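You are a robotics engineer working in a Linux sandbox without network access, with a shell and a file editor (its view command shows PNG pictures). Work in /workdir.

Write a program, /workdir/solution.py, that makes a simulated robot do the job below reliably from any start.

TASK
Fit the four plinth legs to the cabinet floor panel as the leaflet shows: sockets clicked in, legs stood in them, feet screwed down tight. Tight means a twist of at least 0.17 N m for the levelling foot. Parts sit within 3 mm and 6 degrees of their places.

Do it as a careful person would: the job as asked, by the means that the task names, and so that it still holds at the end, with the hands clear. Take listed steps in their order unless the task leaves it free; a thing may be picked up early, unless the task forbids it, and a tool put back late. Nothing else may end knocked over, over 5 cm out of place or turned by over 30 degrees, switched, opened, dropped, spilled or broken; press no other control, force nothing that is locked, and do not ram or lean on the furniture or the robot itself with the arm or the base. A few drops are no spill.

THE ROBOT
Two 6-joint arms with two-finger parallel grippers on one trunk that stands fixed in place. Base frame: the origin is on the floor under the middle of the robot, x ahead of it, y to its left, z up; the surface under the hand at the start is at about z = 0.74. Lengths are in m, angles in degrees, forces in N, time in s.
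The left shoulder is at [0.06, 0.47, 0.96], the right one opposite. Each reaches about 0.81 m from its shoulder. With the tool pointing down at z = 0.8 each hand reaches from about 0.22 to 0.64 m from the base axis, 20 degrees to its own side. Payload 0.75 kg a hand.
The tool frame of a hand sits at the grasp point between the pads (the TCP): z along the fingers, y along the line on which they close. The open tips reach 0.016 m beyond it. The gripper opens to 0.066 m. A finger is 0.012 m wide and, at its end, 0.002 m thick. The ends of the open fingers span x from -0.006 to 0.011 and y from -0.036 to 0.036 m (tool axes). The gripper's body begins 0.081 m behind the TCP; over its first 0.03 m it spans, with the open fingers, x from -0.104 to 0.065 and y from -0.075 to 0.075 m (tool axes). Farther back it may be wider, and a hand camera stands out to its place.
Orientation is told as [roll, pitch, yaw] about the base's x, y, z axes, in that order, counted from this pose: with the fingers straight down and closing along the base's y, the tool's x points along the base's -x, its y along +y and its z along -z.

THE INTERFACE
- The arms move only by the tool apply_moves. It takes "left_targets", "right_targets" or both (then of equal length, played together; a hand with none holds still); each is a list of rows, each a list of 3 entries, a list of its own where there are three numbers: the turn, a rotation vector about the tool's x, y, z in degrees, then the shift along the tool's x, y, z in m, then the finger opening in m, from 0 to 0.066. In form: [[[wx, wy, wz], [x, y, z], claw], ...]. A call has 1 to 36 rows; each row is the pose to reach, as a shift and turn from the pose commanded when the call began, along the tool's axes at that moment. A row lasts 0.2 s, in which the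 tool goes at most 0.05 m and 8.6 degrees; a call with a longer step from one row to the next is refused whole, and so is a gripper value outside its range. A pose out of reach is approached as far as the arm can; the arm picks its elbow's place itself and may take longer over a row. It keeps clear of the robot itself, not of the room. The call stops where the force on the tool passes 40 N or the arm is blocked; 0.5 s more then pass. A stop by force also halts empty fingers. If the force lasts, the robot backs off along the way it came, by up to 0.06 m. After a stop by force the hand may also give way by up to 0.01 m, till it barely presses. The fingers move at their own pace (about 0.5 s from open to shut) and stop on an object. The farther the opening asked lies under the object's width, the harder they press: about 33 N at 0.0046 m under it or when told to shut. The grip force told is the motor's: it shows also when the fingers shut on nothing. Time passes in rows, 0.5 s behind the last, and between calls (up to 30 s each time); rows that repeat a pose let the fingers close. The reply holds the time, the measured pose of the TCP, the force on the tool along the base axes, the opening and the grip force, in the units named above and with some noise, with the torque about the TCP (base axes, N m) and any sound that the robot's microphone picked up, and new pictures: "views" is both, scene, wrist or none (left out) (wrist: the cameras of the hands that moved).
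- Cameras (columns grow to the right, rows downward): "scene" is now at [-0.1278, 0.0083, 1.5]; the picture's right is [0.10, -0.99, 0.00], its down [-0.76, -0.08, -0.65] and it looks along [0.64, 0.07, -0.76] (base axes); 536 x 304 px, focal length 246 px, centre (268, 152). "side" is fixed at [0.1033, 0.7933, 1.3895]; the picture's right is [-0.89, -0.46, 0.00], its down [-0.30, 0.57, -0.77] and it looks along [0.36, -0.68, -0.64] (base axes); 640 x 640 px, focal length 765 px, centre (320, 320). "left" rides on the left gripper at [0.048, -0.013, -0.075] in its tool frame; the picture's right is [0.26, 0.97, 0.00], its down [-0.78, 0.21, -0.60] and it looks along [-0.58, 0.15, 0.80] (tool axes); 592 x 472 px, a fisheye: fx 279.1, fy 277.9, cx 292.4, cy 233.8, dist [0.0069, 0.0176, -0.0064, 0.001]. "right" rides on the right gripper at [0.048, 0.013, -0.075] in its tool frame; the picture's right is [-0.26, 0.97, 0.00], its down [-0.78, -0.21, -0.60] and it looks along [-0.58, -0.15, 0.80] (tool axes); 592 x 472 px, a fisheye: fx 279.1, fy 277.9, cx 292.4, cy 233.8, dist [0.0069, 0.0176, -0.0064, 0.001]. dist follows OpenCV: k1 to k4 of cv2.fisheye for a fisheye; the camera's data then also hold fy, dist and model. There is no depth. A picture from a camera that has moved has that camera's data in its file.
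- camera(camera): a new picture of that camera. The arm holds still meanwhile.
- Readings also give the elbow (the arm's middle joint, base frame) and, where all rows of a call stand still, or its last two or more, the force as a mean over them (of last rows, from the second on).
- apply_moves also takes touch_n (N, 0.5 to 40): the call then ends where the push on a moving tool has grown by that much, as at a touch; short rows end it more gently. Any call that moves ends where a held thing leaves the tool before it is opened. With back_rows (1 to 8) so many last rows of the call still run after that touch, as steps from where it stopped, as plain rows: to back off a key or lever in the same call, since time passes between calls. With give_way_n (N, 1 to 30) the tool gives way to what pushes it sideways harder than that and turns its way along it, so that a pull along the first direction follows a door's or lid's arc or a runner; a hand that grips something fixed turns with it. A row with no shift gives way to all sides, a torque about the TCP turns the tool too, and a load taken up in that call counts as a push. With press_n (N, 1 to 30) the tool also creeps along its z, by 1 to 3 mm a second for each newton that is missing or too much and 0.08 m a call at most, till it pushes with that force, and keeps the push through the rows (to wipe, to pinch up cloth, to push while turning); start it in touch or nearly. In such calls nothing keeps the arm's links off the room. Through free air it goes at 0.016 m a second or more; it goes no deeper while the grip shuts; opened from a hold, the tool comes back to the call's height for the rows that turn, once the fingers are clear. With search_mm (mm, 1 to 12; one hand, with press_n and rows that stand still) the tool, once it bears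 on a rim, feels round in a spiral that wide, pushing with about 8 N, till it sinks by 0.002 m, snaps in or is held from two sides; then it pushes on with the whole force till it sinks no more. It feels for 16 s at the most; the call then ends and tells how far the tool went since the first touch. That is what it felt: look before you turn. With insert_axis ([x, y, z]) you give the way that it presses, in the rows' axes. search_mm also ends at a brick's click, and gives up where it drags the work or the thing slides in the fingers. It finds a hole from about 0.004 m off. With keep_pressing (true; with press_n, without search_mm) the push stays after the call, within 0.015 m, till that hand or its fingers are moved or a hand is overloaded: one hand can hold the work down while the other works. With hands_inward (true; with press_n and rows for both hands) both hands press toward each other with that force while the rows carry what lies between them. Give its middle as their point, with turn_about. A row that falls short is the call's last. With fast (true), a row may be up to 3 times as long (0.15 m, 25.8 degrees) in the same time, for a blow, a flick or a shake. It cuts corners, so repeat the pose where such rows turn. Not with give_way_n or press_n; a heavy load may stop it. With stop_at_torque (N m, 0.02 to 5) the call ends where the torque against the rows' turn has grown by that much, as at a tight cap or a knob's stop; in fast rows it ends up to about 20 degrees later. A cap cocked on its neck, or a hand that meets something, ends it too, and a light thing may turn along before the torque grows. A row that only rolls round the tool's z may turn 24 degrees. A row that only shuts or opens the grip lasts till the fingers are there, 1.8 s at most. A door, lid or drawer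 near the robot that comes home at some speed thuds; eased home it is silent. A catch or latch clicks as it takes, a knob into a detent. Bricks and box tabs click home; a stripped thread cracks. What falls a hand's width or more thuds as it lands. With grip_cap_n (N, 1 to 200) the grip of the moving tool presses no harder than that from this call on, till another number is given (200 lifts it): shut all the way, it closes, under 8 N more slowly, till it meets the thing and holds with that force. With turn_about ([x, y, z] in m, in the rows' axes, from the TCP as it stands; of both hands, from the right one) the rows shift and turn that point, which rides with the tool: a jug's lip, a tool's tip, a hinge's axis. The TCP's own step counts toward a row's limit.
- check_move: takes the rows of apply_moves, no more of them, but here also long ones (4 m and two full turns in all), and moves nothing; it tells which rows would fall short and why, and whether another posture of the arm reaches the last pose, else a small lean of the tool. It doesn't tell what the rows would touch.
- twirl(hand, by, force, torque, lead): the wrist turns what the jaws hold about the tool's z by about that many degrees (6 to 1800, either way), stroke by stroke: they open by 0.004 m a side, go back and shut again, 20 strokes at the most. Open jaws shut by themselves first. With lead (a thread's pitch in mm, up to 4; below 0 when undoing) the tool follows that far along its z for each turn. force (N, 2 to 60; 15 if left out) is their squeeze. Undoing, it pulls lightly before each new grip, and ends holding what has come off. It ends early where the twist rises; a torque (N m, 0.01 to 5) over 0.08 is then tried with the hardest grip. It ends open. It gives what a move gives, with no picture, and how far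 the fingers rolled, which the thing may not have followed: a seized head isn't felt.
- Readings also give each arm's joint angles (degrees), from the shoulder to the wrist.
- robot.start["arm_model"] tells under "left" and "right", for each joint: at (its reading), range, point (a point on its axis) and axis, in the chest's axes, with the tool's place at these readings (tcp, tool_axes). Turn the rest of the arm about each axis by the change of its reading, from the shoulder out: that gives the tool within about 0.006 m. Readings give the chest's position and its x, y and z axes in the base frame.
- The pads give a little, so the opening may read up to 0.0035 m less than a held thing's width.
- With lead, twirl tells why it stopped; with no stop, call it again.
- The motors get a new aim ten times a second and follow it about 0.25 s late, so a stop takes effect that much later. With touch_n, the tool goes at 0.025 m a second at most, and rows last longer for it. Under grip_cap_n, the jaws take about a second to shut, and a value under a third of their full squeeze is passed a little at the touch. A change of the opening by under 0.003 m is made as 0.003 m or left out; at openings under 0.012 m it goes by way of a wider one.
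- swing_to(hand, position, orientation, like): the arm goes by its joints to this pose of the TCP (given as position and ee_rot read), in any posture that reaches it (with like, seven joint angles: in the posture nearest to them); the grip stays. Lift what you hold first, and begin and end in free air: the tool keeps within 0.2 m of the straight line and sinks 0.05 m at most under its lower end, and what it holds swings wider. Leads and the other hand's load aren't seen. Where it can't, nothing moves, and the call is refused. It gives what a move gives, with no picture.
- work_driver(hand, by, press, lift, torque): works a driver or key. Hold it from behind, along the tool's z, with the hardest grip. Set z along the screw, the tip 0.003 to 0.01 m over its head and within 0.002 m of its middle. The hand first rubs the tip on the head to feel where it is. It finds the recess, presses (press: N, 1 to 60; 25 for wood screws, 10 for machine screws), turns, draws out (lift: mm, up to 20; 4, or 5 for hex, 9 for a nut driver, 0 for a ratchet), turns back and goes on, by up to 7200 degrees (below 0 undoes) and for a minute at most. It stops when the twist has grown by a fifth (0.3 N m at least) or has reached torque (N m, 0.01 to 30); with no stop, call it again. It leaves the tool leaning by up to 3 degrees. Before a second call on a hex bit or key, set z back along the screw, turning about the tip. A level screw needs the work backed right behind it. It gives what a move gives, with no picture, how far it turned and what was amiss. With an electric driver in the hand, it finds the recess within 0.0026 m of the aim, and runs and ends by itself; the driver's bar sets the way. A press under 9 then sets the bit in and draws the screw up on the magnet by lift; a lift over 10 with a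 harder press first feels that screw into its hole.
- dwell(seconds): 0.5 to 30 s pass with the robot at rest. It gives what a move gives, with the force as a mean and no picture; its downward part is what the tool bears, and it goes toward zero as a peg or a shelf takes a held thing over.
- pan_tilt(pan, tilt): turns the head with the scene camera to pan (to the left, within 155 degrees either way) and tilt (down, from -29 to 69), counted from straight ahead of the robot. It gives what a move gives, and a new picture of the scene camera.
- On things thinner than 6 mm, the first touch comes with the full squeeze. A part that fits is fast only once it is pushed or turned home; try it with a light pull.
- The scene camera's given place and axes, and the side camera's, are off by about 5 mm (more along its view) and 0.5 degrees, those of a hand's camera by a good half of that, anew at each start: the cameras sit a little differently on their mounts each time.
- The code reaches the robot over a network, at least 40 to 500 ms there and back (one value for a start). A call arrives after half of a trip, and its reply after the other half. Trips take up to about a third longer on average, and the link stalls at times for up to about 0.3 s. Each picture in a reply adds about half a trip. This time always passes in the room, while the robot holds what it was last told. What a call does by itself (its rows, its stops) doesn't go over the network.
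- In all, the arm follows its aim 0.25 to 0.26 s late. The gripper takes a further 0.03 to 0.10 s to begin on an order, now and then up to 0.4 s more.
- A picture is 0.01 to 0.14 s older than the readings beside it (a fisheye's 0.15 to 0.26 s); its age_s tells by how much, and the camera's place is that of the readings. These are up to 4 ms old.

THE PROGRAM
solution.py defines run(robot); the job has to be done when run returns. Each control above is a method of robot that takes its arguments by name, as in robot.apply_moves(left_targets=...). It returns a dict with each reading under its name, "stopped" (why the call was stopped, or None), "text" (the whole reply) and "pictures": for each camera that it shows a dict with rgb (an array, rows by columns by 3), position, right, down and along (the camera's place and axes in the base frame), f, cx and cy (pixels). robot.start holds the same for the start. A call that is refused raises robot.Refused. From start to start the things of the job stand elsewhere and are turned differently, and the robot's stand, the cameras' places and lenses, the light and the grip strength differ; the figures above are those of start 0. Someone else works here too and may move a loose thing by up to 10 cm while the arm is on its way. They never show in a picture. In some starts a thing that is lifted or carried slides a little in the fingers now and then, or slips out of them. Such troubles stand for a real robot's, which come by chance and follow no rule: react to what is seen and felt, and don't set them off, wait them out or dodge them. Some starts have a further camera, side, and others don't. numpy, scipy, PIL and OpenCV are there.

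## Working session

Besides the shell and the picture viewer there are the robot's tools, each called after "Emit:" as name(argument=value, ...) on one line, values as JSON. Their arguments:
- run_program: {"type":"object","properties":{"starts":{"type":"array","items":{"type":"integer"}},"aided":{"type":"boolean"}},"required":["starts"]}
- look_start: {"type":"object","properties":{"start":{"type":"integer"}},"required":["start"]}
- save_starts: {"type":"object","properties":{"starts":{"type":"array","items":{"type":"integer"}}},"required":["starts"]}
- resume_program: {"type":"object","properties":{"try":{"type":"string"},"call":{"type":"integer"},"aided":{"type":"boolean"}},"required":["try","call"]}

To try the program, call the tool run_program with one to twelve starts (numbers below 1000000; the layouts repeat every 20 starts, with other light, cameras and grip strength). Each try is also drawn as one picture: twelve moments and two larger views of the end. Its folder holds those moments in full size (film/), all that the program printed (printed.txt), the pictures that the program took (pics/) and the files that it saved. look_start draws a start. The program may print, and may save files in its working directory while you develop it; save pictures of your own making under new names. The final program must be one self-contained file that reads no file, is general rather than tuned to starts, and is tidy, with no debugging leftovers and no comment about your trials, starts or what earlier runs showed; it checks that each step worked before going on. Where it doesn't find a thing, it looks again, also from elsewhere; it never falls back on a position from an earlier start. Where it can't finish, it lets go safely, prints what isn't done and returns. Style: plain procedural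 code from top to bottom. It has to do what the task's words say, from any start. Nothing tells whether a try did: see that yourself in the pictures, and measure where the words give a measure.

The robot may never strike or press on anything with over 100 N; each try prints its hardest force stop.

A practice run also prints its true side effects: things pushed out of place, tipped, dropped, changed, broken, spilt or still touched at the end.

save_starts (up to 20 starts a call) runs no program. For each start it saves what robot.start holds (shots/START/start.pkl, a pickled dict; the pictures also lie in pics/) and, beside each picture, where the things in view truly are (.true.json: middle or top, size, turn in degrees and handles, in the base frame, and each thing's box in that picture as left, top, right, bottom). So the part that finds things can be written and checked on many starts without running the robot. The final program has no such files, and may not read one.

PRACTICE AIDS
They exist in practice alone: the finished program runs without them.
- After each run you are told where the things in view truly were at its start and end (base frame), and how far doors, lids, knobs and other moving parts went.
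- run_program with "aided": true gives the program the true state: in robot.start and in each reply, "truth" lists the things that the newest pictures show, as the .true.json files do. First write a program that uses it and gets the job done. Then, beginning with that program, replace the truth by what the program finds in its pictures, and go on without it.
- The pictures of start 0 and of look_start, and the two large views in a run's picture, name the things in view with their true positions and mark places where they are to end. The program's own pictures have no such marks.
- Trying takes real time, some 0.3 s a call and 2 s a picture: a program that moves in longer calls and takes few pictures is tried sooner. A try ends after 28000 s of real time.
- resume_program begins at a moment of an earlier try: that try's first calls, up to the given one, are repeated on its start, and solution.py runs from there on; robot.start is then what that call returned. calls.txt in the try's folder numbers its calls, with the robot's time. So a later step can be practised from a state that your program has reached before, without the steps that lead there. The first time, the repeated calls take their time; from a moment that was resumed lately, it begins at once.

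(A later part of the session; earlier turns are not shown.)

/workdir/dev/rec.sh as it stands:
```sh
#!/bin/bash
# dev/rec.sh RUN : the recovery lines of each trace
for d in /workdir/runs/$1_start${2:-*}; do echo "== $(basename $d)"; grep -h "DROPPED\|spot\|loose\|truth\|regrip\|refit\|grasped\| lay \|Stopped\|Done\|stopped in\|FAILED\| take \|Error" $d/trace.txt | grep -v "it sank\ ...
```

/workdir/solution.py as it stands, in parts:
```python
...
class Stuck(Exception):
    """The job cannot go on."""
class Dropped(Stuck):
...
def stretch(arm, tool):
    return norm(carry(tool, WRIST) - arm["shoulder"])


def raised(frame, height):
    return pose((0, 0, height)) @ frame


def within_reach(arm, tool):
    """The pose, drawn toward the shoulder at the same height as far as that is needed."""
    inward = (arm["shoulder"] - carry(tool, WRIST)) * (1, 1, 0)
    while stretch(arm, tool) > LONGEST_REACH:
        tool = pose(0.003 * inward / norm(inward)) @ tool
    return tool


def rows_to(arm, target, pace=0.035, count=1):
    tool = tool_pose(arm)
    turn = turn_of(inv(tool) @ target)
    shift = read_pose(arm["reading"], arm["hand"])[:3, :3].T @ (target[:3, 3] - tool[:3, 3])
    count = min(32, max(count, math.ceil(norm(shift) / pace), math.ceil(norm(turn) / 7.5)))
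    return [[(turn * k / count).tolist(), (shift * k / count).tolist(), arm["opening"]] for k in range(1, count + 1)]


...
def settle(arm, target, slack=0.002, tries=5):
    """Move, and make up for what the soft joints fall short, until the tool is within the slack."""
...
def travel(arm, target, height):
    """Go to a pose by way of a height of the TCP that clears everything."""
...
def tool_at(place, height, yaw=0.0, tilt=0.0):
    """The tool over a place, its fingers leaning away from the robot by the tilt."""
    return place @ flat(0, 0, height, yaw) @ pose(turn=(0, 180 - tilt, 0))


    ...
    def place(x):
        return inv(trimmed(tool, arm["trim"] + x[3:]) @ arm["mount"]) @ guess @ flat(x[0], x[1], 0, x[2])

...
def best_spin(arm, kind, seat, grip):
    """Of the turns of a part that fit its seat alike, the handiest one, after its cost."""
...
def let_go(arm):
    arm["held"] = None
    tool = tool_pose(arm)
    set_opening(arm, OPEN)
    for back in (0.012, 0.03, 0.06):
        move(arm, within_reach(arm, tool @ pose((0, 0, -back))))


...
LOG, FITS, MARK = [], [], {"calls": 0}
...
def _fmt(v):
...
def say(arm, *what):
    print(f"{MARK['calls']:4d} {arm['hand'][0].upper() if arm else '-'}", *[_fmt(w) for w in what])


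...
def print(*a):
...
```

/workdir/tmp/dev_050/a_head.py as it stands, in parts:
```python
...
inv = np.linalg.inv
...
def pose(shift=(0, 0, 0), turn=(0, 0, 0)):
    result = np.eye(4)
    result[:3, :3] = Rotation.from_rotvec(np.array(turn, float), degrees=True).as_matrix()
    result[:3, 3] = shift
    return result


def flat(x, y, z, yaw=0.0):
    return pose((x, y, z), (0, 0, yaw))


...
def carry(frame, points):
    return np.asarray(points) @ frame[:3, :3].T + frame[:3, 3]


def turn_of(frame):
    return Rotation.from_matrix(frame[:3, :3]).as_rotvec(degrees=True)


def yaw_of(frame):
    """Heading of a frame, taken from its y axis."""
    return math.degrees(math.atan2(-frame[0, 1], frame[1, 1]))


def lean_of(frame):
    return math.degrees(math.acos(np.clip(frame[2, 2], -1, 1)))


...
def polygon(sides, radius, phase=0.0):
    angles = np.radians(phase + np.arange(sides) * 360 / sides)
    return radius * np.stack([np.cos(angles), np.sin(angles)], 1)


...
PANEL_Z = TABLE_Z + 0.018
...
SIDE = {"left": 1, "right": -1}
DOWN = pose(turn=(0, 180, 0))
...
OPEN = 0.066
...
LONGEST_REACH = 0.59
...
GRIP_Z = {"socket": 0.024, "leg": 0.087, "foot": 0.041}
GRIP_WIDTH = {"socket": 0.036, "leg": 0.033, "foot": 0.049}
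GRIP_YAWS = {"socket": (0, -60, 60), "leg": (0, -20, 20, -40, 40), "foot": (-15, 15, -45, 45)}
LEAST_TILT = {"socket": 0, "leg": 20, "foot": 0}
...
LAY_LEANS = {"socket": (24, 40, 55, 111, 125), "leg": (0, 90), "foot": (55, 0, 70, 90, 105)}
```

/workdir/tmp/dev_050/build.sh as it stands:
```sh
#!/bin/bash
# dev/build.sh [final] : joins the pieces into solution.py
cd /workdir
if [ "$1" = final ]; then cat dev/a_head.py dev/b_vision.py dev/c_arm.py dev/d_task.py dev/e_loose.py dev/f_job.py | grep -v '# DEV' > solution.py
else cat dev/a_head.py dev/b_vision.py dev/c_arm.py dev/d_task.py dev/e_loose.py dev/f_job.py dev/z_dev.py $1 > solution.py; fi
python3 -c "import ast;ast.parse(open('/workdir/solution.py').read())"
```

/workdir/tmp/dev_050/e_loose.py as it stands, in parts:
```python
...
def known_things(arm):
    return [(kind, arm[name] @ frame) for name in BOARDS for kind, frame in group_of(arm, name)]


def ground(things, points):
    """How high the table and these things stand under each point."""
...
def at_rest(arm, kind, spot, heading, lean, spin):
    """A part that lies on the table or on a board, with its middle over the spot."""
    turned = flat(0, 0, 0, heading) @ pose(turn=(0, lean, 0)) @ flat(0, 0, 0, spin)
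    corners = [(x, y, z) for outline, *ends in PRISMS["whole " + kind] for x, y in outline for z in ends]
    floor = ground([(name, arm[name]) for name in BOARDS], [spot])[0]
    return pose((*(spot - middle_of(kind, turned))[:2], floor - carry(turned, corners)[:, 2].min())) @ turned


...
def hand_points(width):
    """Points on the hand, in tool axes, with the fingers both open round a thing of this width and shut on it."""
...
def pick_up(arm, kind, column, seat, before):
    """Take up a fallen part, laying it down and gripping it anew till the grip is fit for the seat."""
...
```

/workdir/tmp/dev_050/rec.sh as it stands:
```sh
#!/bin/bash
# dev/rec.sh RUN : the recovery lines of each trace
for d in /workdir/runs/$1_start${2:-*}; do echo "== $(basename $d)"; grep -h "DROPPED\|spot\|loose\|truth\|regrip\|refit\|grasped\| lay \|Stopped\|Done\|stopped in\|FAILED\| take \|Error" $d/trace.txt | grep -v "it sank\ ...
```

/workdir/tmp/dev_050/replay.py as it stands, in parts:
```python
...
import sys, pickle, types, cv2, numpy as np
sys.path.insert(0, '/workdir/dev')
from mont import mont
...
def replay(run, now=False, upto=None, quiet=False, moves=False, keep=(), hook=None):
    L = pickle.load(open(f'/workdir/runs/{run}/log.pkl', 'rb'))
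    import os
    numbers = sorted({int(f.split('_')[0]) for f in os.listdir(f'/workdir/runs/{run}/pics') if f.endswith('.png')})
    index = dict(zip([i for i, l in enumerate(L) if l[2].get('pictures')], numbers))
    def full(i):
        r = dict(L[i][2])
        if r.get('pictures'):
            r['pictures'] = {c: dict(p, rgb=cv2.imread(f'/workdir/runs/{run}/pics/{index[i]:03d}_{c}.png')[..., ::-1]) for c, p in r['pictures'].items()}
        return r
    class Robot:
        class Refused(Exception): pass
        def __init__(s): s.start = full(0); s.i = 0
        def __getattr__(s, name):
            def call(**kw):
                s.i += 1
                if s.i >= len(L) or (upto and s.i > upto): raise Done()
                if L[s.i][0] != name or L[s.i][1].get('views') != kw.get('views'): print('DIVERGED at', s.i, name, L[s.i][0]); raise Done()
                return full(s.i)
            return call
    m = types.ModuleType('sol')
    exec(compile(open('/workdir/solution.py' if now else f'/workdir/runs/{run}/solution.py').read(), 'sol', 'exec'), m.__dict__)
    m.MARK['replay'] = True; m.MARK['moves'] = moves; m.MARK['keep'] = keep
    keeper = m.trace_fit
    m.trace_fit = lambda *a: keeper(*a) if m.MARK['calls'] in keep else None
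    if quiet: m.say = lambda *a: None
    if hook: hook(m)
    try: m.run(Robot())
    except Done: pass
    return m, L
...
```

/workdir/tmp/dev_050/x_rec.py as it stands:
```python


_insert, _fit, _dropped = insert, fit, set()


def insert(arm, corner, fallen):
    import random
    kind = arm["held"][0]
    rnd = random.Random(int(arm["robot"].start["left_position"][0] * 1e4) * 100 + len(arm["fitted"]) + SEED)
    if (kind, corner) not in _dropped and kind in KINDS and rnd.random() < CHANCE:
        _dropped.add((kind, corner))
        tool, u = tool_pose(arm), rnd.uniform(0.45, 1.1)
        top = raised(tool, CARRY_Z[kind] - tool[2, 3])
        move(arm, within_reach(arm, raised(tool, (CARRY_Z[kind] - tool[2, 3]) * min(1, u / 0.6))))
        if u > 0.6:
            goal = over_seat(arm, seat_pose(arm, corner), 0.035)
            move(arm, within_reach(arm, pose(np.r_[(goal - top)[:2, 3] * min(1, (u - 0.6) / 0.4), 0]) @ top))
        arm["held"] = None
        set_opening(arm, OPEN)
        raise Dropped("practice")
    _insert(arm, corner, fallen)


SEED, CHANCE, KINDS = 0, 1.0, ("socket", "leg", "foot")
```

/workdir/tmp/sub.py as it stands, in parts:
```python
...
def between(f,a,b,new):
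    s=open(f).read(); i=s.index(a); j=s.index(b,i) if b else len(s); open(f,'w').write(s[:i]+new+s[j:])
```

```bash
cd /workdir && cat > tmp/e60.py <<'E'
import sys; sys.path.insert(0,'/workdir/tmp')
from sub import *
between('dev/a_head.py', '# For a fallen part:', 'LAY_LEANS =', '''# For a fallen part: the ways it comes to rest (lean and spin), where it can be gripped to turn it (height, width
# and the angle from one such grip to the next) and the leans at which it can be laid down again.
RESTS = {"socket": ((0, 0), (24, 0), (50, 0), (50, 90), (111, 30), (111, 90), (111, 150), (180, 0)),
         "leg": ((0, 0), (90, 0), (180, 0)),
         "foot": ((0, 0), (55, 15), (90, 15), (180, 0))}
HANDLES = {"socket": ((0.0025, 0.055, 15), (0.022, 0.036, 60)),
           "leg": ((0.085, 0.033, 15), (0.06, 0.033, 15), (0.04, 0.033, 15)),
           "foot": ((0.0294, 0.049, 30),)}
''')
between('dev/e_loose.py', 'def can_reach(', 'def pick_up(', '''def has_room(arm, tool, points):
    """Whether the hand at a pose is within reach and clear of the known things and of the leaflet behind the panel."""
    if tool[2, 2] > 0.05 or max(stretch(arm, raised(tool, height)) for height in (0, 0.05)) > LONGEST_REACH:
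        return False
    points = carry(tool, points)
    behind, aside, _ = carry(inv(arm["home"]), points).T
    return not ((points[:, 2] < ground(known_things(arm), points) + 0.001) | (behind > 0.19) & (np.abs(aside) < 0.25)).any()


def can_reach(arm, tool):
    """Whether the joints let the hand come down to a pose."""
    hover = within_reach(arm, tool @ pose((0, 0, -0.08)))
    rows = [rows_to(arm, target)[-1] for target in (within_reach(arm, raised(hover, 1.0 - hover[2, 3])), hover, tool)]
    return "fall short" not in arm["robot"].check_move(**{arm["hand"] + "_targets": rows})["text"]


def plan_regrip(arm, kind, part, seat):
    """The best grip to be had on a loose part, the width that it holds and whether the part can be fitted so."""
    options, first = [], GRIP_YAWS[kind][0]
    for yaw, tilt in itertools.product(range(first, first + 360, HANDLES[kind][-1][2]), range(LEAST_TILT[kind], 51, 10)):
        grip = tool_at(np.eye(4), GRIP_Z[kind], yaw, tilt)
        options.append((2 * tilt + best_spin(arm, kind, seat, grip)[0], grip, GRIP_WIDTH[kind], True))
    for rank, (height, width, step) in enumerate(HANDLES[kind]):
        for yaw, tilt, depth in itertools.product(range(first, first + 360, step), range(0, 181, 10), (0.004, 0.008, 0.012)):
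            grip = tool_at(np.eye(4), height, yaw, tilt) @ pose((-0.004, 0, -depth))
            options.append((300 + 3 * max(tilt, 60 * (kind == "leg")) + 100 * rank + 4000 * depth, grip, width, False))
    options.sort(key=lambda option: option[0] + lean_of(part @ option[1] @ DOWN) + abs(yaw_of(part @ option[1])) / 10)
    hands = {width: hand_points(width) for _, width, _ in HANDLES[kind]}
    for _, grip, width, final in options:
        if has_room(arm, part @ grip, hands[width]) and can_reach(arm, part @ grip):
            return grip, width, final
    raise Stuck(f"a fallen {kind} lies where the hand cannot take it")


def places_to_lay(arm, lean):
    """The free places on the panel for the held part at this lean, those that are handiest for the next grip first."""
    (kind, grip), places = arm["held"], []
    hand, things = hand_points(GRIP_WIDTH[kind]), known_things(arm)
    for x, y, heading in itertools.product((-0.07, -0.03, 0.01), (-0.04, 0, 0.04, 0.08, 0.12), range(-90, 91, 15)):
        spot = carry(arm["panel"], (x, SIDE[arm["hand"]] * y, 0))
        part = at_rest(arm, kind, spot, heading, lean, -yaw_of(inv(grip)))
        ends = carry(part, [(0, 0, 0), (0, 0, GRIP_Z[kind])])
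        around = np.vstack([end + np.c_[polygon(16, radius), np.zeros(16)] for end in ends for radius in (0.02, 0.045)])
        if (ground(things, around) == PANEL_Z).all():
            next_grip = tool_at(flat(*ends[1], heading), 0.004, 0, -40)
            places.append((stretch(arm, next_grip) - has_room(arm, next_grip, hand), part))
    return [part for _, part in sorted(places, key=lambda place: place[0])]


def lay_down(arm):
    """Lay the held part on the panel, as upright as the hand can, for a new grip from its other side."""
    (kind, grip), hand = arm["held"], hand_points(OPEN)
    for lean in LAY_LEANS[kind]:
        for part in places_to_lay(arm, lean):
            tool = raised(part @ inv(grip), 0.002)
            if has_room(arm, tool, hand) and can_reach(arm, tool):
                say(arm, " lay", lean, tool, turn_of(tool @ DOWN))  # DEV
                travel(arm, within_reach(arm, raised(tool, 0.04)), 1.0)
                settle(arm, raised(tool, 0.01), 0.003, 3)
                settle(arm, raised(tool, -0.001), 0.002, 3)
                let_go(arm)
                return
    raise Stuck(f"a fallen {kind} cannot be turned upright")


''')
E
python3 tmp/e60.py && sed -i 's/^SEED, CHANCE, KINDS = .*/SEED, CHANCE, KINDS = 1, 1.0, ("leg",)/' dev/x_rec.py && dev/build.sh dev/x_rec.py && grep -n "HANDLE_" solution.py
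cat > tmp/t_plan.py <<'E'
import sys,time; sys.path.insert(0,'/workdir/dev')
from replay import *
import numpy as np
class Fake:
    def check_move(s, **kw): return {"text": ""}
def grab(run, upto):
    got={}
    def hook(m):
        old=m.plan_regrip
        def pr(arm,kind,part,seat):
            got['a']=(dict(arm, stock=list(arm['stock']), fitted=list(arm['fitted'])),kind,part,seat); return old(arm,kind,part,seat)
        m.plan_regrip=pr
    replay(run,False,upto,quiet=True,hook=hook)
    return got['a']
import pickle,os,types
m=types.ModuleType('s'); exec(compile(open('/workdir/solution.py').read(),'s','exec'),m.__dict__); m.MARK['replay']=True
arm,kind,part,seat=grab('049_start9',81)
arm['robot']=Fake()
t=time.time(); g,w,f=m.plan_regrip(arm,kind,part,seat); print(time.time()-t, w,f,m._fmt(g), m._fmt(part@g), m.turn_of(part@g@m.DOWN))
arm['held']=(kind,np.linalg.inv(g))
for lean in m.LAY_LEANS[kind]:
    t=time.time(); P=m.places_to_lay(arm,lean); print(lean,len(P),time.time()-t,[m._fmt(p) for p in P if m.has_room(arm,m.raised(p@g,.002),m.hand_points(m.OPEN))][:2])
E
python3 tmp/t_plan.py
```

```text
Stopped: a fallen socket lies where the hand cannot take it. Not done: near left socket, near right socket, far left socket, far right socket, far left leg, far right leg, near left leg, near right leg, far left foot, far right foot, near left foot, near right foot.
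0.262493371963501 0.036 False <-2.3 4.0 33.8 yaw -60.0 lean 140.0> <461.3 366.9 795.1 yaw 64.9 lean 159.1> [10.97 19.17 65.69]
24 195 0.11065053939819336 ['<401.2 160.0 775.2 yaw 147.7 lean 24.0>', '<401.9 120.0 775.2 yaw 147.7 lean 24.0>']
40 195 0.10488414764404297 ['<401.2 158.0 777.8 yaw 143.0 lean 40.0>', '<401.9 118.0 777.8 yaw 143.0 lean 40.0>']
55 195 0.10820126533508301 ['<401.2 156.5 780.9 yaw 134.8 lean 55.0>', '<401.9 116.5 780.9 yaw 134.8 lean 55.0>']
111 195 0.10188961029052734 []
125 195 0.10052275657653809 []
```

Emit:
run_program(starts=[0,3,9,5], aided=true)

```text
start 0: the program ran to its end; ended at 1146 s after 823 calls; force stops 0; side effects: none; picture: runs/051_start0/film.png
truly, at the start (base frame, m): cabinet floor panel middle [0.529, 0.057, 0.749], turned -81.0 degrees; plinth leg middle [0.558, 0.435, 0.796], turned -107.0 degrees; plinth leg middle [0.542, -0.249, 0.796], turned -77.0 degrees; plinth leg middle [0.534, 0.357, 0.796], turned -107.0 degrees; plinth leg middle [0.56, -0.329, 0.796], turned -77.0 degrees; leg socket middle [0.396, 0.485, 0.776], turned -107.0 degrees; levelling foot middle [0.477, 0.46, 0.764], turned -107.0 degrees; leg socket middle [0.376, -0.287, 0.776], turned -77.0 degrees; levelling foot middle [0.459, -0.268, 0.764], turned -77.0 degrees; leg socket middle [0.371, 0.407, 0.776], turned -107.0 degrees; levelling foot middle [0.452, 0.382, 0.764], turned -107.0 degrees; leg socket middle [0.394, -0.367, 0.776], turned -77.0 degrees; levelling foot middle [0.477, -0.348, 0.764], turned -77.0 degrees; parts rack middle [0.465, 0.421, 0.754], turned -107.0 degrees; parts rack middle [0.468, -0.308, 0.754], turned -77.0 degrees
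truly, at the end (base frame, m): cabinet floor panel middle [0.42, 0.056, 0.749], turned -105.0 degrees; plinth leg middle [0.38, 0.226, 0.816], turned -164.0 degrees; plinth leg middle [0.461, -0.115, 0.816], turned 75.0 degrees; plinth leg middle [0.539, 0.185, 0.816], turned -105.0 degrees; plinth leg middle [0.398, -0.195, 0.757], turned -96.0 degrees; leg socket middle [0.538, 0.185, 0.767], turned -105.0 degrees; levelling foot middle [0.474, 0.461, 0.764], turned -107.0 degrees; leg socket middle [0.302, -0.074, 0.767], turned -105.0 degrees; levelling foot middle [0.456, -0.269, 0.764], turned -78.0 degrees; leg socket middle [0.38, 0.226, 0.767], turned -104.0 degrees; levelling foot middle [0.451, 0.385, 0.764], turned -106.0 degrees; leg socket middle [0.461, -0.115, 0.767], turned -105.0 degrees; levelling foot middle [0.474, -0.349, 0.764], turned -77.0 degrees; parts rack middle [0.461, 0.423, 0.754], turned -107.0 degrees; parts rack middle [0.465, -0.309, 0.754], turned -78.0 degrees
Stopped: a fallen leg is not to be found. Not done: near right leg, far left foot, far right foot, near left foot, near right foot.

start 3: the program ran to its end; ended at 696 s after 442 calls; force stops 1, the hardest at 107 N; side effects: none; picture: runs/051_start3/film.png
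truly, at the start (base frame, m): cabinet floor panel middle [0.463, 0.045, 0.749], turned -94.0 degrees; plinth leg middle [0.553, 0.471, 0.796], turned -78.0 degrees; plinth leg middle [0.59, -0.283, 0.796], turned -83.0 degrees; plinth leg middle [0.569, 0.391, 0.796], turned -78.0 degrees; plinth leg middle [0.6, -0.364, 0.796], turned -83.0 degrees; leg socket middle [0.386, 0.436, 0.776], turned -78.0 degrees; levelling foot middle [0.469, 0.453, 0.764], turned -78.0 degrees; leg socket middle [0.421, -0.303, 0.776], turned -83.0 degrees; levelling foot middle [0.506, -0.293, 0.764], turned -83.0 degrees; leg socket middle [0.403, 0.355, 0.776], turned -78.0 degrees; levelling foot middle [0.486, 0.373, 0.764], turned -78.0 degrees; leg socket middle [0.431, -0.384, 0.776], turned -83.0 degrees; levelling foot middle [0.515, -0.374, 0.764], turned -83.0 degrees; parts rack middle [0.478, 0.413, 0.754], turned -78.0 degrees; parts rack middle [0.51, -0.333, 0.754], turned -83.0 degrees
truly, at the end (base frame, m): cabinet floor panel middle [0.407, 0.048, 0.749], turned -106.0 degrees; plinth leg middle [0.552, 0.472, 0.796], turned -79.0 degrees; plinth leg middle [0.511, -0.137, 0.757], turned -16.0 degrees; plinth leg middle [0.528, 0.175, 0.816], turned -46.0 degrees; plinth leg middle [0.599, -0.364, 0.796], turned -83.0 degrees; leg socket middle [0.528, 0.175, 0.767], turned -106.0 degrees; levelling foot middle [0.469, 0.455, 0.764], turned -79.0 degrees; leg socket middle [0.286, -0.079, 0.767], turned -106.0 degrees; levelling foot middle [0.505, -0.293, 0.764], turned -83.0 degrees; leg socket middle [0.37, 0.219, 0.767], turned -106.0 degrees; levelling foot middle [0.485, 0.375, 0.764], turned -79.0 degrees; leg socket middle [0.444, -0.123, 0.767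], turned -106.0 degrees; levelling foot middle [0.515, -0.374, 0.764], turned -83.0 degrees; parts rack middle [0.477, 0.415, 0.754], turned -79.0 degrees; parts rack middle [0.51, -0.334, 0.754], turned -83.0 degrees
Stopped: a fallen leg lies where the hand cannot take it. Not done: far right leg, near left leg, near right leg, far left foot, far right foot, near left foot, near right foot.

start 9: the program ran to its end; ended at 2340 s after 1163 calls; force stops 0; side effects: none; picture: runs/051_start9/film.png
truly, at the start (base frame, m): cabinet floor panel middle [0.472, 0.041, 0.749], turned -89.0 degrees; plinth leg middle [0.609, 0.445, 0.796], turned -85.0 degrees; plinth leg middle [0.5, -0.29, 0.796], turned -94.0 degrees; plinth leg middle [0.617, 0.363, 0.796], turned -85.0 degrees; plinth leg middle [0.494, -0.372, 0.796], turned -94.0 degrees; leg socket middle [0.44, 0.43, 0.776], turned -85.0 degrees; levelling foot middle [0.525, 0.437, 0.764], turned -85.0 degrees; leg socket middle [0.33, -0.278, 0.776], turned -94.0 degrees; levelling foot middle [0.415, -0.284, 0.764], turned -94.0 degrees; leg socket middle [0.447, 0.348, 0.776], turned -85.0 degrees; levelling foot middle [0.532, 0.356, 0.764], turned -85.0 degrees; leg socket middle [0.325, -0.36, 0.776], turned -94.0 degrees; levelling foot middle [0.409, -0.366, 0.764], turned -94.0 degrees; parts rack middle [0.528, 0.397, 0.754], turned -85.0 degrees; parts rack middle [0.412, -0.325, 0.754], turned -94.0 degrees
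truly, at the end (base frame, m): cabinet floor panel middle [0.473, 0.044, 0.749], turned -106.0 degrees; plinth leg middle [0.437, 0.215, 0.816], turned -46.0 degrees; plinth leg middle [0.509, -0.128, 0.816], turned 14.0 degrees; plinth leg middle [0.595, 0.17, 0.816], turned -166.0 degrees; plinth leg middle [0.352, -0.082, 0.816], turned -106.0 degrees; leg socket middle [0.595, 0.17, 0.767], turned -106.0 degrees; levelling foot middle [0.437, 0.215, 0.865], turned -76.0 degrees; leg socket middle [0.352, -0.083, 0.767], turned -106.0 degrees; levelling foot middle [0.509, -0.128, 0.865], turned -105.0 degrees; leg socket middle [0.437, 0.215, 0.767], turned -106.0 degrees; levelling foot middle [0.595, 0.17, 0.865], turned -80.0 degrees; leg socket middle [0.51, -0.128, 0.767], turned -106.0 degrees; levelling foot middle [0.352, -0.082, 0.865], turned -106.0 degrees; parts rack middle [0.405, -0.328, 0.754], turned -93.0 degrees; parts rack middle [0.521, 0.398, 0.754], turned -85.0 degrees
Done: four sockets are clicked in, four legs stand in them and four feet are tight.

start 5: the program ran to its end; ended at 572 s after 391 calls; force stops 0; side effects: none; picture: runs/051_start5/film.png
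truly, at the start (base frame, m): cabinet floor panel middle [0.5, 0.036, 0.749], turned -96.0 degrees; plinth leg middle [0.538, 0.437, 0.796], turned -113.0 degrees; plinth leg middle [0.519, -0.289, 0.796], turned -94.0 degrees; plinth leg middle [0.506, 0.362, 0.796], turned -113.0 degrees; plinth leg middle [0.513, -0.371, 0.796], turned -94.0 degrees; leg socket middle [0.381, 0.504, 0.776], turned -113.0 degrees; levelling foot middle [0.46, 0.471, 0.764], turned -113.0 degrees; leg socket middle [0.349, -0.278, 0.776], turned -94.0 degrees; levelling foot middle [0.434, -0.283, 0.764], turned -94.0 degrees; leg socket middle [0.349, 0.429, 0.776], turned -113.0 degrees; levelling foot middle [0.428, 0.395, 0.764], turned -113.0 degrees; leg socket middle [0.344, -0.359, 0.776], turned -94.0 degrees; levelling foot middle [0.428, -0.365, 0.764], turned -94.0 degrees; parts rack middle [0.444, 0.433, 0.754], turned -113.0 degrees; parts rack middle [0.431, -0.324, 0.754], turned -94.0 degrees
truly, at the end (base frame, m): cabinet floor panel middle [0.422, 0.055, 0.749], turned -104.0 degrees; plinth leg middle [0.536, 0.438, 0.796], turned -113.0 degrees; plinth leg middle [0.477, -0.316, 0.785], turned 102.0 degrees; plinth leg middle [0.539, 0.186, 0.816], turned -101.0 degrees; plinth leg middle [0.513, -0.371, 0.796], turned -93.0 degrees; leg socket middle [0.539, 0.186, 0.767], turned -103.0 degrees; levelling foot middle [0.458, 0.471, 0.764], turned -113.0 degrees; leg socket middle [0.306, -0.076, 0.767], turned -104.0 degrees; levelling foot middle [0.432, -0.283, 0.764], turned -92.0 degrees; leg socket middle [0.38, 0.225, 0.767], turned -104.0 degrees; levelling foot middle [0.426, 0.396, 0.764], turned -113.0 degrees; leg socket middle [0.465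, -0.115, 0.767], turned -104.0 degrees; levelling foot middle [0.428, -0.368, 0.764], turned -93.0 degrees; parts rack middle [0.442, 0.434, 0.754], turned -113.0 degrees; parts rack middle [0.431, -0.325, 0.754], turned -93.0 degrees
Stopped: a fallen leg is not to be found. Not done: far right leg, near left leg, near right leg, far left foot, far right foot, near left foot, near right foot.
```

```bash
cd /workdir && dev/rec.sh 051 '*' 230 | grep -v "truth leg socket\|truth.*0.816\]\|truth.*0.865\]"
```

```text
== 051_start0
 271 L  grasped [-0.8 -1.1 -0.3] [0.0 0.1 -0.2] 32.40
 277 L DROPPED leg <530.6 286.3 992.8 yaw 0.3 lean 158.6>
 300 L  loose leg <569.2 294.0 762.1 yaw 2.1 lean 92.7> 0.85 [(318, 93), (136, 94), (125, 94), (86, 93), (-29, 94), (-79, 0)]
 300 -    truth plinth leg [0.631, 0.302, 0.757] -90.00 90 [0.737, 0.777]
 301 L  regrip False in part <-8.2 0.0 81.4 yaw -0.0 lean 40.0> tool <650.9 297.1 766.4 yaw 2.1 lean 132.7> [-0.9 -47.3 2.7]
 306 L   refit <570.2 296.5 761.7 yaw 0.7 lean 91.9> 0.78
 309 L   refit <571.2 297.5 759.2 yaw 0.3 lean 90.5> 0.76
 317 L  grasped [-0.1 -0.7 -0.3] [0.5 -0.0 0.1] 32.80
 327 L  lay 90 <399.9 126.7 785.1 yaw 75.4 lean 130.0> [32.8 -42.4 70.3]
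 354 L  loose leg <384.2 45.0 772.6 yaw 76.6 lean 89.2> 0.89 [(351, 89), (351, 89), (168, 95), (156, 94), (-62, 0), (-66, 0)]
 354 -    truth plinth leg [0.405, 0.1, 0.775] -15.00 90 [0.751, 0.799]
 355 L  regrip False in part <-4.9 0.0 92.5 yaw -0.0 lean 120.0> tool <406.1 134.7 778.8 yaw 76.6 lean 150.5> [-15.8 27.6 75.9]
 366 L  grasped [-0.8 0.8 0.3] [-0.1 -0.1 0.2] 32.20
 376 L  lay 0 <361.7 143.8 852.2 yaw 60.0 lean 120.1> [31.0 -54.2 54.4]
 403 L  loose leg <362.1 145.5 756.7 yaw 176.6 lean 0.3> 0.96 [(315, 0), (315, 0), (314, 0), (305, 0), (233, 177), (207, 177)]
 403 -    truth plinth leg [0.371, 0.15, 0.81] -89.00 0 [0.758, 0.863]
 404 L  regrip True in part <0.0 0.0 87.0 yaw -165.0 lean 160.0> tool <362.2 145.9 843.7 yaw 11.6 lean 160.1> [1.8 -19.8 11.6]
 419 L  grasped [-0.2 0.3 1.0] [0.2 -0.0 0.0] 32.20
 467 R  grasped [-1.3 0.8 -0.2] [-0.1 0.2 0.2] 32.80
 473 R DROPPED leg <464.9 -129.0 989.4 yaw 13.6 lean 159.2>
 495 R  loose leg <504.6 -131.5 759.5 yaw -7.5 lean 92.2> 0.73 [(203, 92), (201, 92), (189, 93), (79, 93), (68, 93), (-84, 0)]
 495 -    truth plinth leg [0.562, -0.149, 0.757] 86.00 90 [0.737, 0.777]
 496 R  regrip False in part <-5.1 0.0 87.4 yaw -0.0 lean 70.0> tool <591.4 -142.9 761.3 yaw -7.5 lean 162.2> [-0.0 -17.8 -7.6]
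 509 R  grasped [-0.2 -1.0 -0.2] [0.2 0.1 0.0] 31.60
 517 R  lay 90 <372.1 -38.9 782.1 yaw -74.9 lean 159.9> [-13.1 -17.1 -74.1]
 548 R  loose leg <345.4 49.3 772.8 yaw -74.3 lean 90.1> 0.93 [(384, 90), (384, 90), (167, 94), (135, 94), (-79, 0), (-80, 0)]
 548 -    truth plinth leg [0.369, -0.013, 0.775] 15.00 90 [0.755, 0.795]
 549 R  regrip False in part <-4.9 0.0 92.5 yaw -0.0 lean 120.0> tool <370.2 -39.8 777.6 yaw -74.3 lean 149.8> [22.1 23.7 -71.6]
 556 R   refit <346.4 47.0 776.1 yaw -74.3 lean 90.0> 0.78
 561 R  grasped [-0.0 -1.4 -0.6] [0.1 0.1 0.0] 32.80
 568 R  lay 0 <388.8 -49.7 853.1 yaw -45.0 lean 119.9> [-23.6 -56.9 -40.7]
 595 R  loose leg <391.2 -55.9 756.5 yaw 15.4 lean 2.8> 0.90 [(332, 3), (332, 2), (317, 0), (312, 1), (192, 177), (192, 177)]
 595 -    truth plinth leg [0.398, -0.064, 0.81] 111.00 0 [0.758, 0.863]
 596 R  regrip True in part <0.0 0.0 87.0 yaw 15.0 lean 160.0> tool <389.7 -51.9 843.4 yaw 30.4 lean 160.3> [2.5 -19.8 30.6]
 613 R  grasped [-1.1 -1.8 1.4] [0.4 0.2 -0.6] 32.40
 663 L  grasped [0.4 1.3 1.5] [0.2 -0.2 -0.4] 32.40
 669 L DROPPED leg <381.9 236.5 982.5 yaw -0.5 lean 159.0>
 689 L  loose leg <394.1 260.1 765.2 yaw 68.0 lean 88.0> 0.64 [(102, 88), (68, 89), (-31, 90), (-82, 90), (-100, 0), (-101, 0)]
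 689 -    truth plinth leg [0.413, 0.312, 0.779] -106.00 81 [0.754, 0.804]
 690 L  regrip False in part <-1.5 0.0 65.5 yaw -0.0 lean 120.0> tool <418.6 320.7 769.0 yaw 68.0 lean 152.0> [-16.7 24.5 66.5]
 695 L   refit <394.1 260.1 765.2 yaw 68.0 lean 88.0> 0.43
 697 L   refit <394.1 260.1 765.2 yaw 68.0 lean 88.0> 0.34
 713 L  loose leg <388.7 257.8 773.0 yaw 72.7 lean 83.4> 0.68 [(139, 83), (38, 84), (21, 89), (-5, 90), (-82, 0), (-83, 0)]
 713 -    truth plinth leg [0.413, 0.312, 0.779] -106.00 81 [0.754, 0.804]
 714 L  regrip True in part <0.0 0.0 87.0 yaw -0.0 lean 130.0> tool <415.1 340.1 783.0 yaw 72.7 lean 146.4> [-17.8 31.3 71.6]
 722 L   refit <391.0 257.7 772.7 yaw 73.7 lean 80.3> 0.75
 729 L  grasped [-0.4 0.1 1.4] [0.0 -0.2 0.2] 32.20
 778 R  grasped [-0.7 -0.2 1.1] [0.1 0.0 -0.1] 32.40
 784 R DROPPED leg <317.4 -102.6 987.1 yaw -25.0 lean 159.1>
 805 R  loose leg <340.3 -181.9 759.2 yaw -5.3 lean 87.7> 0.59 [(79, 88), (-27, 94), (-69, 0), (-73, 0), (-74, 0), (-86, 0)]
 805 -    truth plinth leg [0.398, -0.195, 0.757] -96.00 90 [0.733, 0.781]
 819 R  loose leg <289.9 -60.4 765.3 yaw -6.7 lean 0.8> 0.24 [(-28, 1), (-30, 1), (-32, 0), (-37, 90), (-37, 90), (-40, 180)]
Stopped: a fallen leg is not to be found. 
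== 051_start3
 120 R    move 10 [0.0 0.0 0.0] [5, [-0.004, 0.003, 1.0]] -> [379.8 -110.2 781.0] [-0.1 -0.0 -5.4] F [0.5 1.0 1.4] g 35.60 stopped in row 8 (right hand): the force on the tool passed its limit at 107 N (the readings are from after
 271 L  grasped [-2.2 -0.1 -0.1] [0.1 0.2 0.1] 32.40
 277 L DROPPED leg <563.3 313.4 988.1 yaw -24.0 lean 158.4>
 298 L  loose leg <599.0 306.6 763.9 yaw -22.2 lean 92.8> 0.84 [(326, 93), (322, 93), (188, 94), (172, 94), (-40, 92), (-64, 0)]
 298 -    truth plinth leg [0.636, 0.267, 0.757] -116.00 90 [0.733, 0.78]
 299 L  regrip False in part <-5.4 -1.5 59.5 yaw 15.0 lean 40.0> tool <653.8 283.0 766.5 yaw -22.9 lean 132.4> [-2.1 -48.0 -24.8]
 305 L   refit <599.3 304.6 762.0 yaw -23.9 lean 91.8> 0.61
 308 L   refit <598.9 304.1 760.8 yaw -23.9 lean 91.2> 0.60
 315 L  grasped [-0.6 -2.5 0.5] [0.4 0.3 0.1] 32.40
 324 L  lay 90 <367.8 122.1 781.7 yaw 60.4 lean 129.7> [26.5 -45.4 56.3]
 352 L  loose leg <343.4 70.7 779.9 yaw 59.7 lean 91.8> 0.76 [(238, 92), (65, 88), (63, 88), (61, 88), (-34, 0), (-34, 0)]
 352 -    truth plinth leg [0.351, 0.102, 0.775] -30.00 90 [0.751, 0.798]
 353 L  regrip True in part <0.0 0.0 87.0 yaw -0.0 lean 130.0> tool <387.3 145.7 777.1 yaw 59.7 lean 138.1> [-22.9 37.2 56.5]
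 358 L   refit <340.1 67.0 775.7 yaw 61.7 lean 90.3> 0.78
 361 L   refit <340.8 67.6 776.4 yaw 61.7 lean 90.2> 0.73
 369 L  grasped [1.2 1.4 5.1] [-0.0 -0.1 -0.6] 32.40
 414 R  grasped [-1.1 -0.2 -0.0] [-0.0 0.0 0.1] 32.40
 420 R DROPPED leg <553.8 -234.9 981.8 yaw 25.4 lean 158.9>
 439 R  loose leg <501.6 -194.8 762.0 yaw 71.7 lean 92.5> 0.78 [(207, 92), (206, 92), (147, 93), (146, 93), (20, 3), (-41, 1)]
 439 -    truth plinth leg [0.511, -0.137, 0.757] -16.00 90 [0.733, 0.781]
== 051_start5
 268 L  grasped [-1.9 -0.5 0.2] [-0.3 0.1 -0.1] 32.50
 273 L DROPPED leg <509.0 362.4 979.6 yaw -2.9 lean 159.9>
 293 L  loose leg <505.7 362.6 743.7 yaw 5.0 lean 0.8> 0.97 [(270, 1), (268, 1), (267, 1), (114, 178), (97, 1), (97, 178)]
 293 -    truth plinth leg [0.505, 0.363, 0.796] -103.00 0 [0.744, 0.849]
 294 L  regrip True in part <0.0 0.0 87.0 yaw 15.0 lean 160.0> tool <506.3 363.7 830.7 yaw 20.0 lean 160.6> [2.9 -19.2 19.9]
 306 L  grasped [-0.8 1.0 0.5] [-0.0 0.0 0.4] 32.20
 351 R  grasped [-2.0 -0.6 -0.0] [-0.1 0.0 -0.1] 32.90
 356 R DROPPED leg <518.6 -283.8 974.6 yaw -2.1 lean 160.3>
 376 R  loose leg <426.2 -325.9 794.5 yaw 8.0 lean 90.6> 0.56 [(50, 91), (31, 91), (30, 84), (-48, 87), (-84, 0), (-102, 0)]
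 376 -    truth plinth leg [0.477, -0.316, 0.785] 102.00 90 [0.765, 0.805]
 387 R  loose leg <529.9 -293.2 781.9 yaw -162.2 lean 85.1> 0.59 [(79, 85), (31, 95), (18, 93), (-84, 0), (-90, 90), (-103, 0)]
 387 -    truth plinth leg [0.477, -0.316, 0.785] 102.00 90 [0.765, 0.805]
Stopped: a fallen leg is not to be found. 
== 051_start9
 265 L  grasped [-1.1 -0.4 -0.3] [0.1 0.1 -0.3] 33.00
 271 L DROPPED leg <538.3 196.0 992.3 yaw 5.8 lean 157.7>
 290 L  loose leg <517.6 197.9 795.9 yaw -158.6 lean 103.4> 0.92 [(369, 103), (351, 104), (233, 83), (45, 100), (-61, 88), (-73, 0)]
 290 -    truth plinth leg [0.468, 0.179, 0.787] -83.00 104 [0.751, 0.823]
 291 L  regrip False in part <-4.8 -1.3 92.5 yaw 15.0 lean 120.0> tool <430.4 171.6 779.3 yaw -162.3 lean 136.3> [59.9 16.3 -153.4]
 302 L  grasped [0.4 -1.9 -0.4] [0.1 0.2 -0.3] 32.20
 311 L  lay 0 <368.3 155.2 852.8 yaw 60.0 lean 119.8> [31.7 -54.3 54.0]
 337 L  loose leg <370.8 155.9 755.6 yaw 166.5 lean 0.4> 0.90 [(310, 0), (285, 0), (281, 0), (244, 177), (211, 177), (211, 177)]
 337 -    truth plinth leg [0.371, 0.152, 0.81] -161.00 0 [0.758, 0.863]
 338 L  regrip True in part <0.0 0.0 87.0 yaw -165.0 lean 160.0> tool <371.4 155.8 842.6 yaw 1.5 lean 160.4> [0.4 -19.6 1.5]
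 353 L  grasped [0.5 0.9 -0.3] [0.1 0.0 -0.1] 32.50
 396 R  grasped [-1.7 -2.5 -0.5] [-0.1 0.5 -0.2] 32.50
 402 R DROPPED leg <483.0 -236.2 990.2 yaw 18.9 lean 158.3>
 422 R  loose leg <550.7 -148.2 755.9 yaw -70.1 lean 88.6> 0.91 [(387, 89), (387, 89), (185, 94), (184, 94), (-121, 0), (-123, 0)]
 422 -    truth plinth leg [0.575, -0.199, 0.757] 21.00 90 [0.737, 0.777]
 423 R  regrip False in part <-4.8 -1.3 92.5 yaw 15.0 lean 120.0> tool <581.6 -235.2 763.1 yaw -69.7 lean 150.0> [25.5 19.0 -65.6]
 436 R  grasped [0.0 -0.9 0.3] [0.0 -0.0 -0.0] 32.20
 442 R  lay 0 <387.8 -53.3 852.2 yaw -45.0 lean 120.0> [-23.5 -56.7 -40.8]
 472 R  loose leg <394.0 -54.8 757.0 yaw 121.5 lean 0.9> 0.98 [(330, 1), (309, 1), (230, 1), (219, 1), (209, 176), (193, 178)]
 472 -    truth plinth leg [0.401, -0.056, 0.81] 30.00 0 [0.758, 0.863]
 473 R  regrip True in part <0.0 0.0 87.0 yaw -105.0 lean 160.0> tool <393.6 -53.5 844.0 yaw 16.5 lean 160.0> [2.0 -20.0 16.5]
 485 R  grasped [0.3 0.4 0.9] [-0.2 0.1 -0.1] 32.20
 529 L  grasped [-3.3 -0.1 -0.1] [0.1 0.4 -0.3] 32.50
 535 L DROPPED leg <418.7 265.7 985.8 yaw 7.5 lean 156.6>
 553 L  loose leg <431.9 282.2 787.5 yaw 79.1 lean 92.8> 0.84 [(314, 93), (309, 93), (114, 98), (111, 98), (-83, 0), (-83, 0)]
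 553 -    truth plinth leg [0.445, 0.33, 0.785] -10.00 90 [0.761, 0.808]
 554 L  regrip False in part <-4.9 0.0 92.5 yaw -0.0 lean 120.0> tool <449.5 373.2 787.8 yaw 79.1 lean 146.7> [-18.1 31.3 78.3]
 559 L   refit <434.7 280.8 786.9 yaw 80.3 lean 89.8> 0.71
 563 L   refit <434.2 280.8 784.7 yaw 80.1 lean 87.9> 0.73
 571 L  grasped [-0.9 -1.9 1.6] [0.4 -0.2 -0.3] 33.00
 581 L  lay 0 <370.5 157.4 850.9 yaw 60.0 lean 120.2> [31.6 -53.8 54.0]
 608 L  loose leg <374.4 160.7 756.0 yaw 79.4 lean 0.2> 0.98 [(369, 0), (352, 0), (277, 0), (258, 0), (194, 176), (170, 176)]
 608 -    truth plinth leg [0.374, 0.157, 0.81] -73.00 0 [0.758, 0.863]
 609 L  regrip True in part <0.0 0.0 87.0 yaw -105.0 lean 160.0> tool <374.7 160.7 843.0 yaw -25.6 lean 160.2> [-4.5 -19.5 -25.3]
 621 L  grasped [0.0 0.6 0.0] [0.0 0.3 0.3] 32.50
 682 R  grasped [-0.1 -2.4 -0.2] [0.3 0.2 0.3] 32.20
 688 R DROPPED leg <470.6 -339.3 986.8 yaw 11.7 lean 158.9>
 709 R  loose leg <473.8 -338.2 767.4 yaw 173.0 lean 0.5> 0.98 [(355, 0), (270, 0), (269, 0), (269, 0), (179, 177), (158, 177)]
 709 -    truth plinth leg [0.48, -0.34, 0.82] -92.00 0 [0.768, 0.873]
 710 R  regrip True in part <0.0 0.0 87.0 yaw -165.0 lean 160.0> tool <474.2 -337.6 854.4 yaw 8.0 lean 160.3> [1.0 -19.7 7.9]
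 723 R  grasped [1.2 -0.5 0.5] [-0.1 0.1 0.2] 32.50
 765 L  grasped [-0.1 0.4 0.5] [-0.0 0.0 0.1] 49.90
 869 R  grasped [0.8 1.2 1.3] [0.0 -0.1 -0.3] 50.20
 969 L  grasped [-0.2 0.5 -0.2] [-0.2 0.1 -0.1] 49.90
1059 R  grasped [-0.5 -0.3 0.6] [0.1 0.1 0.2] 50.20
Done: four sockets are clicked in, four legs stand in them and four feet are tight.
```

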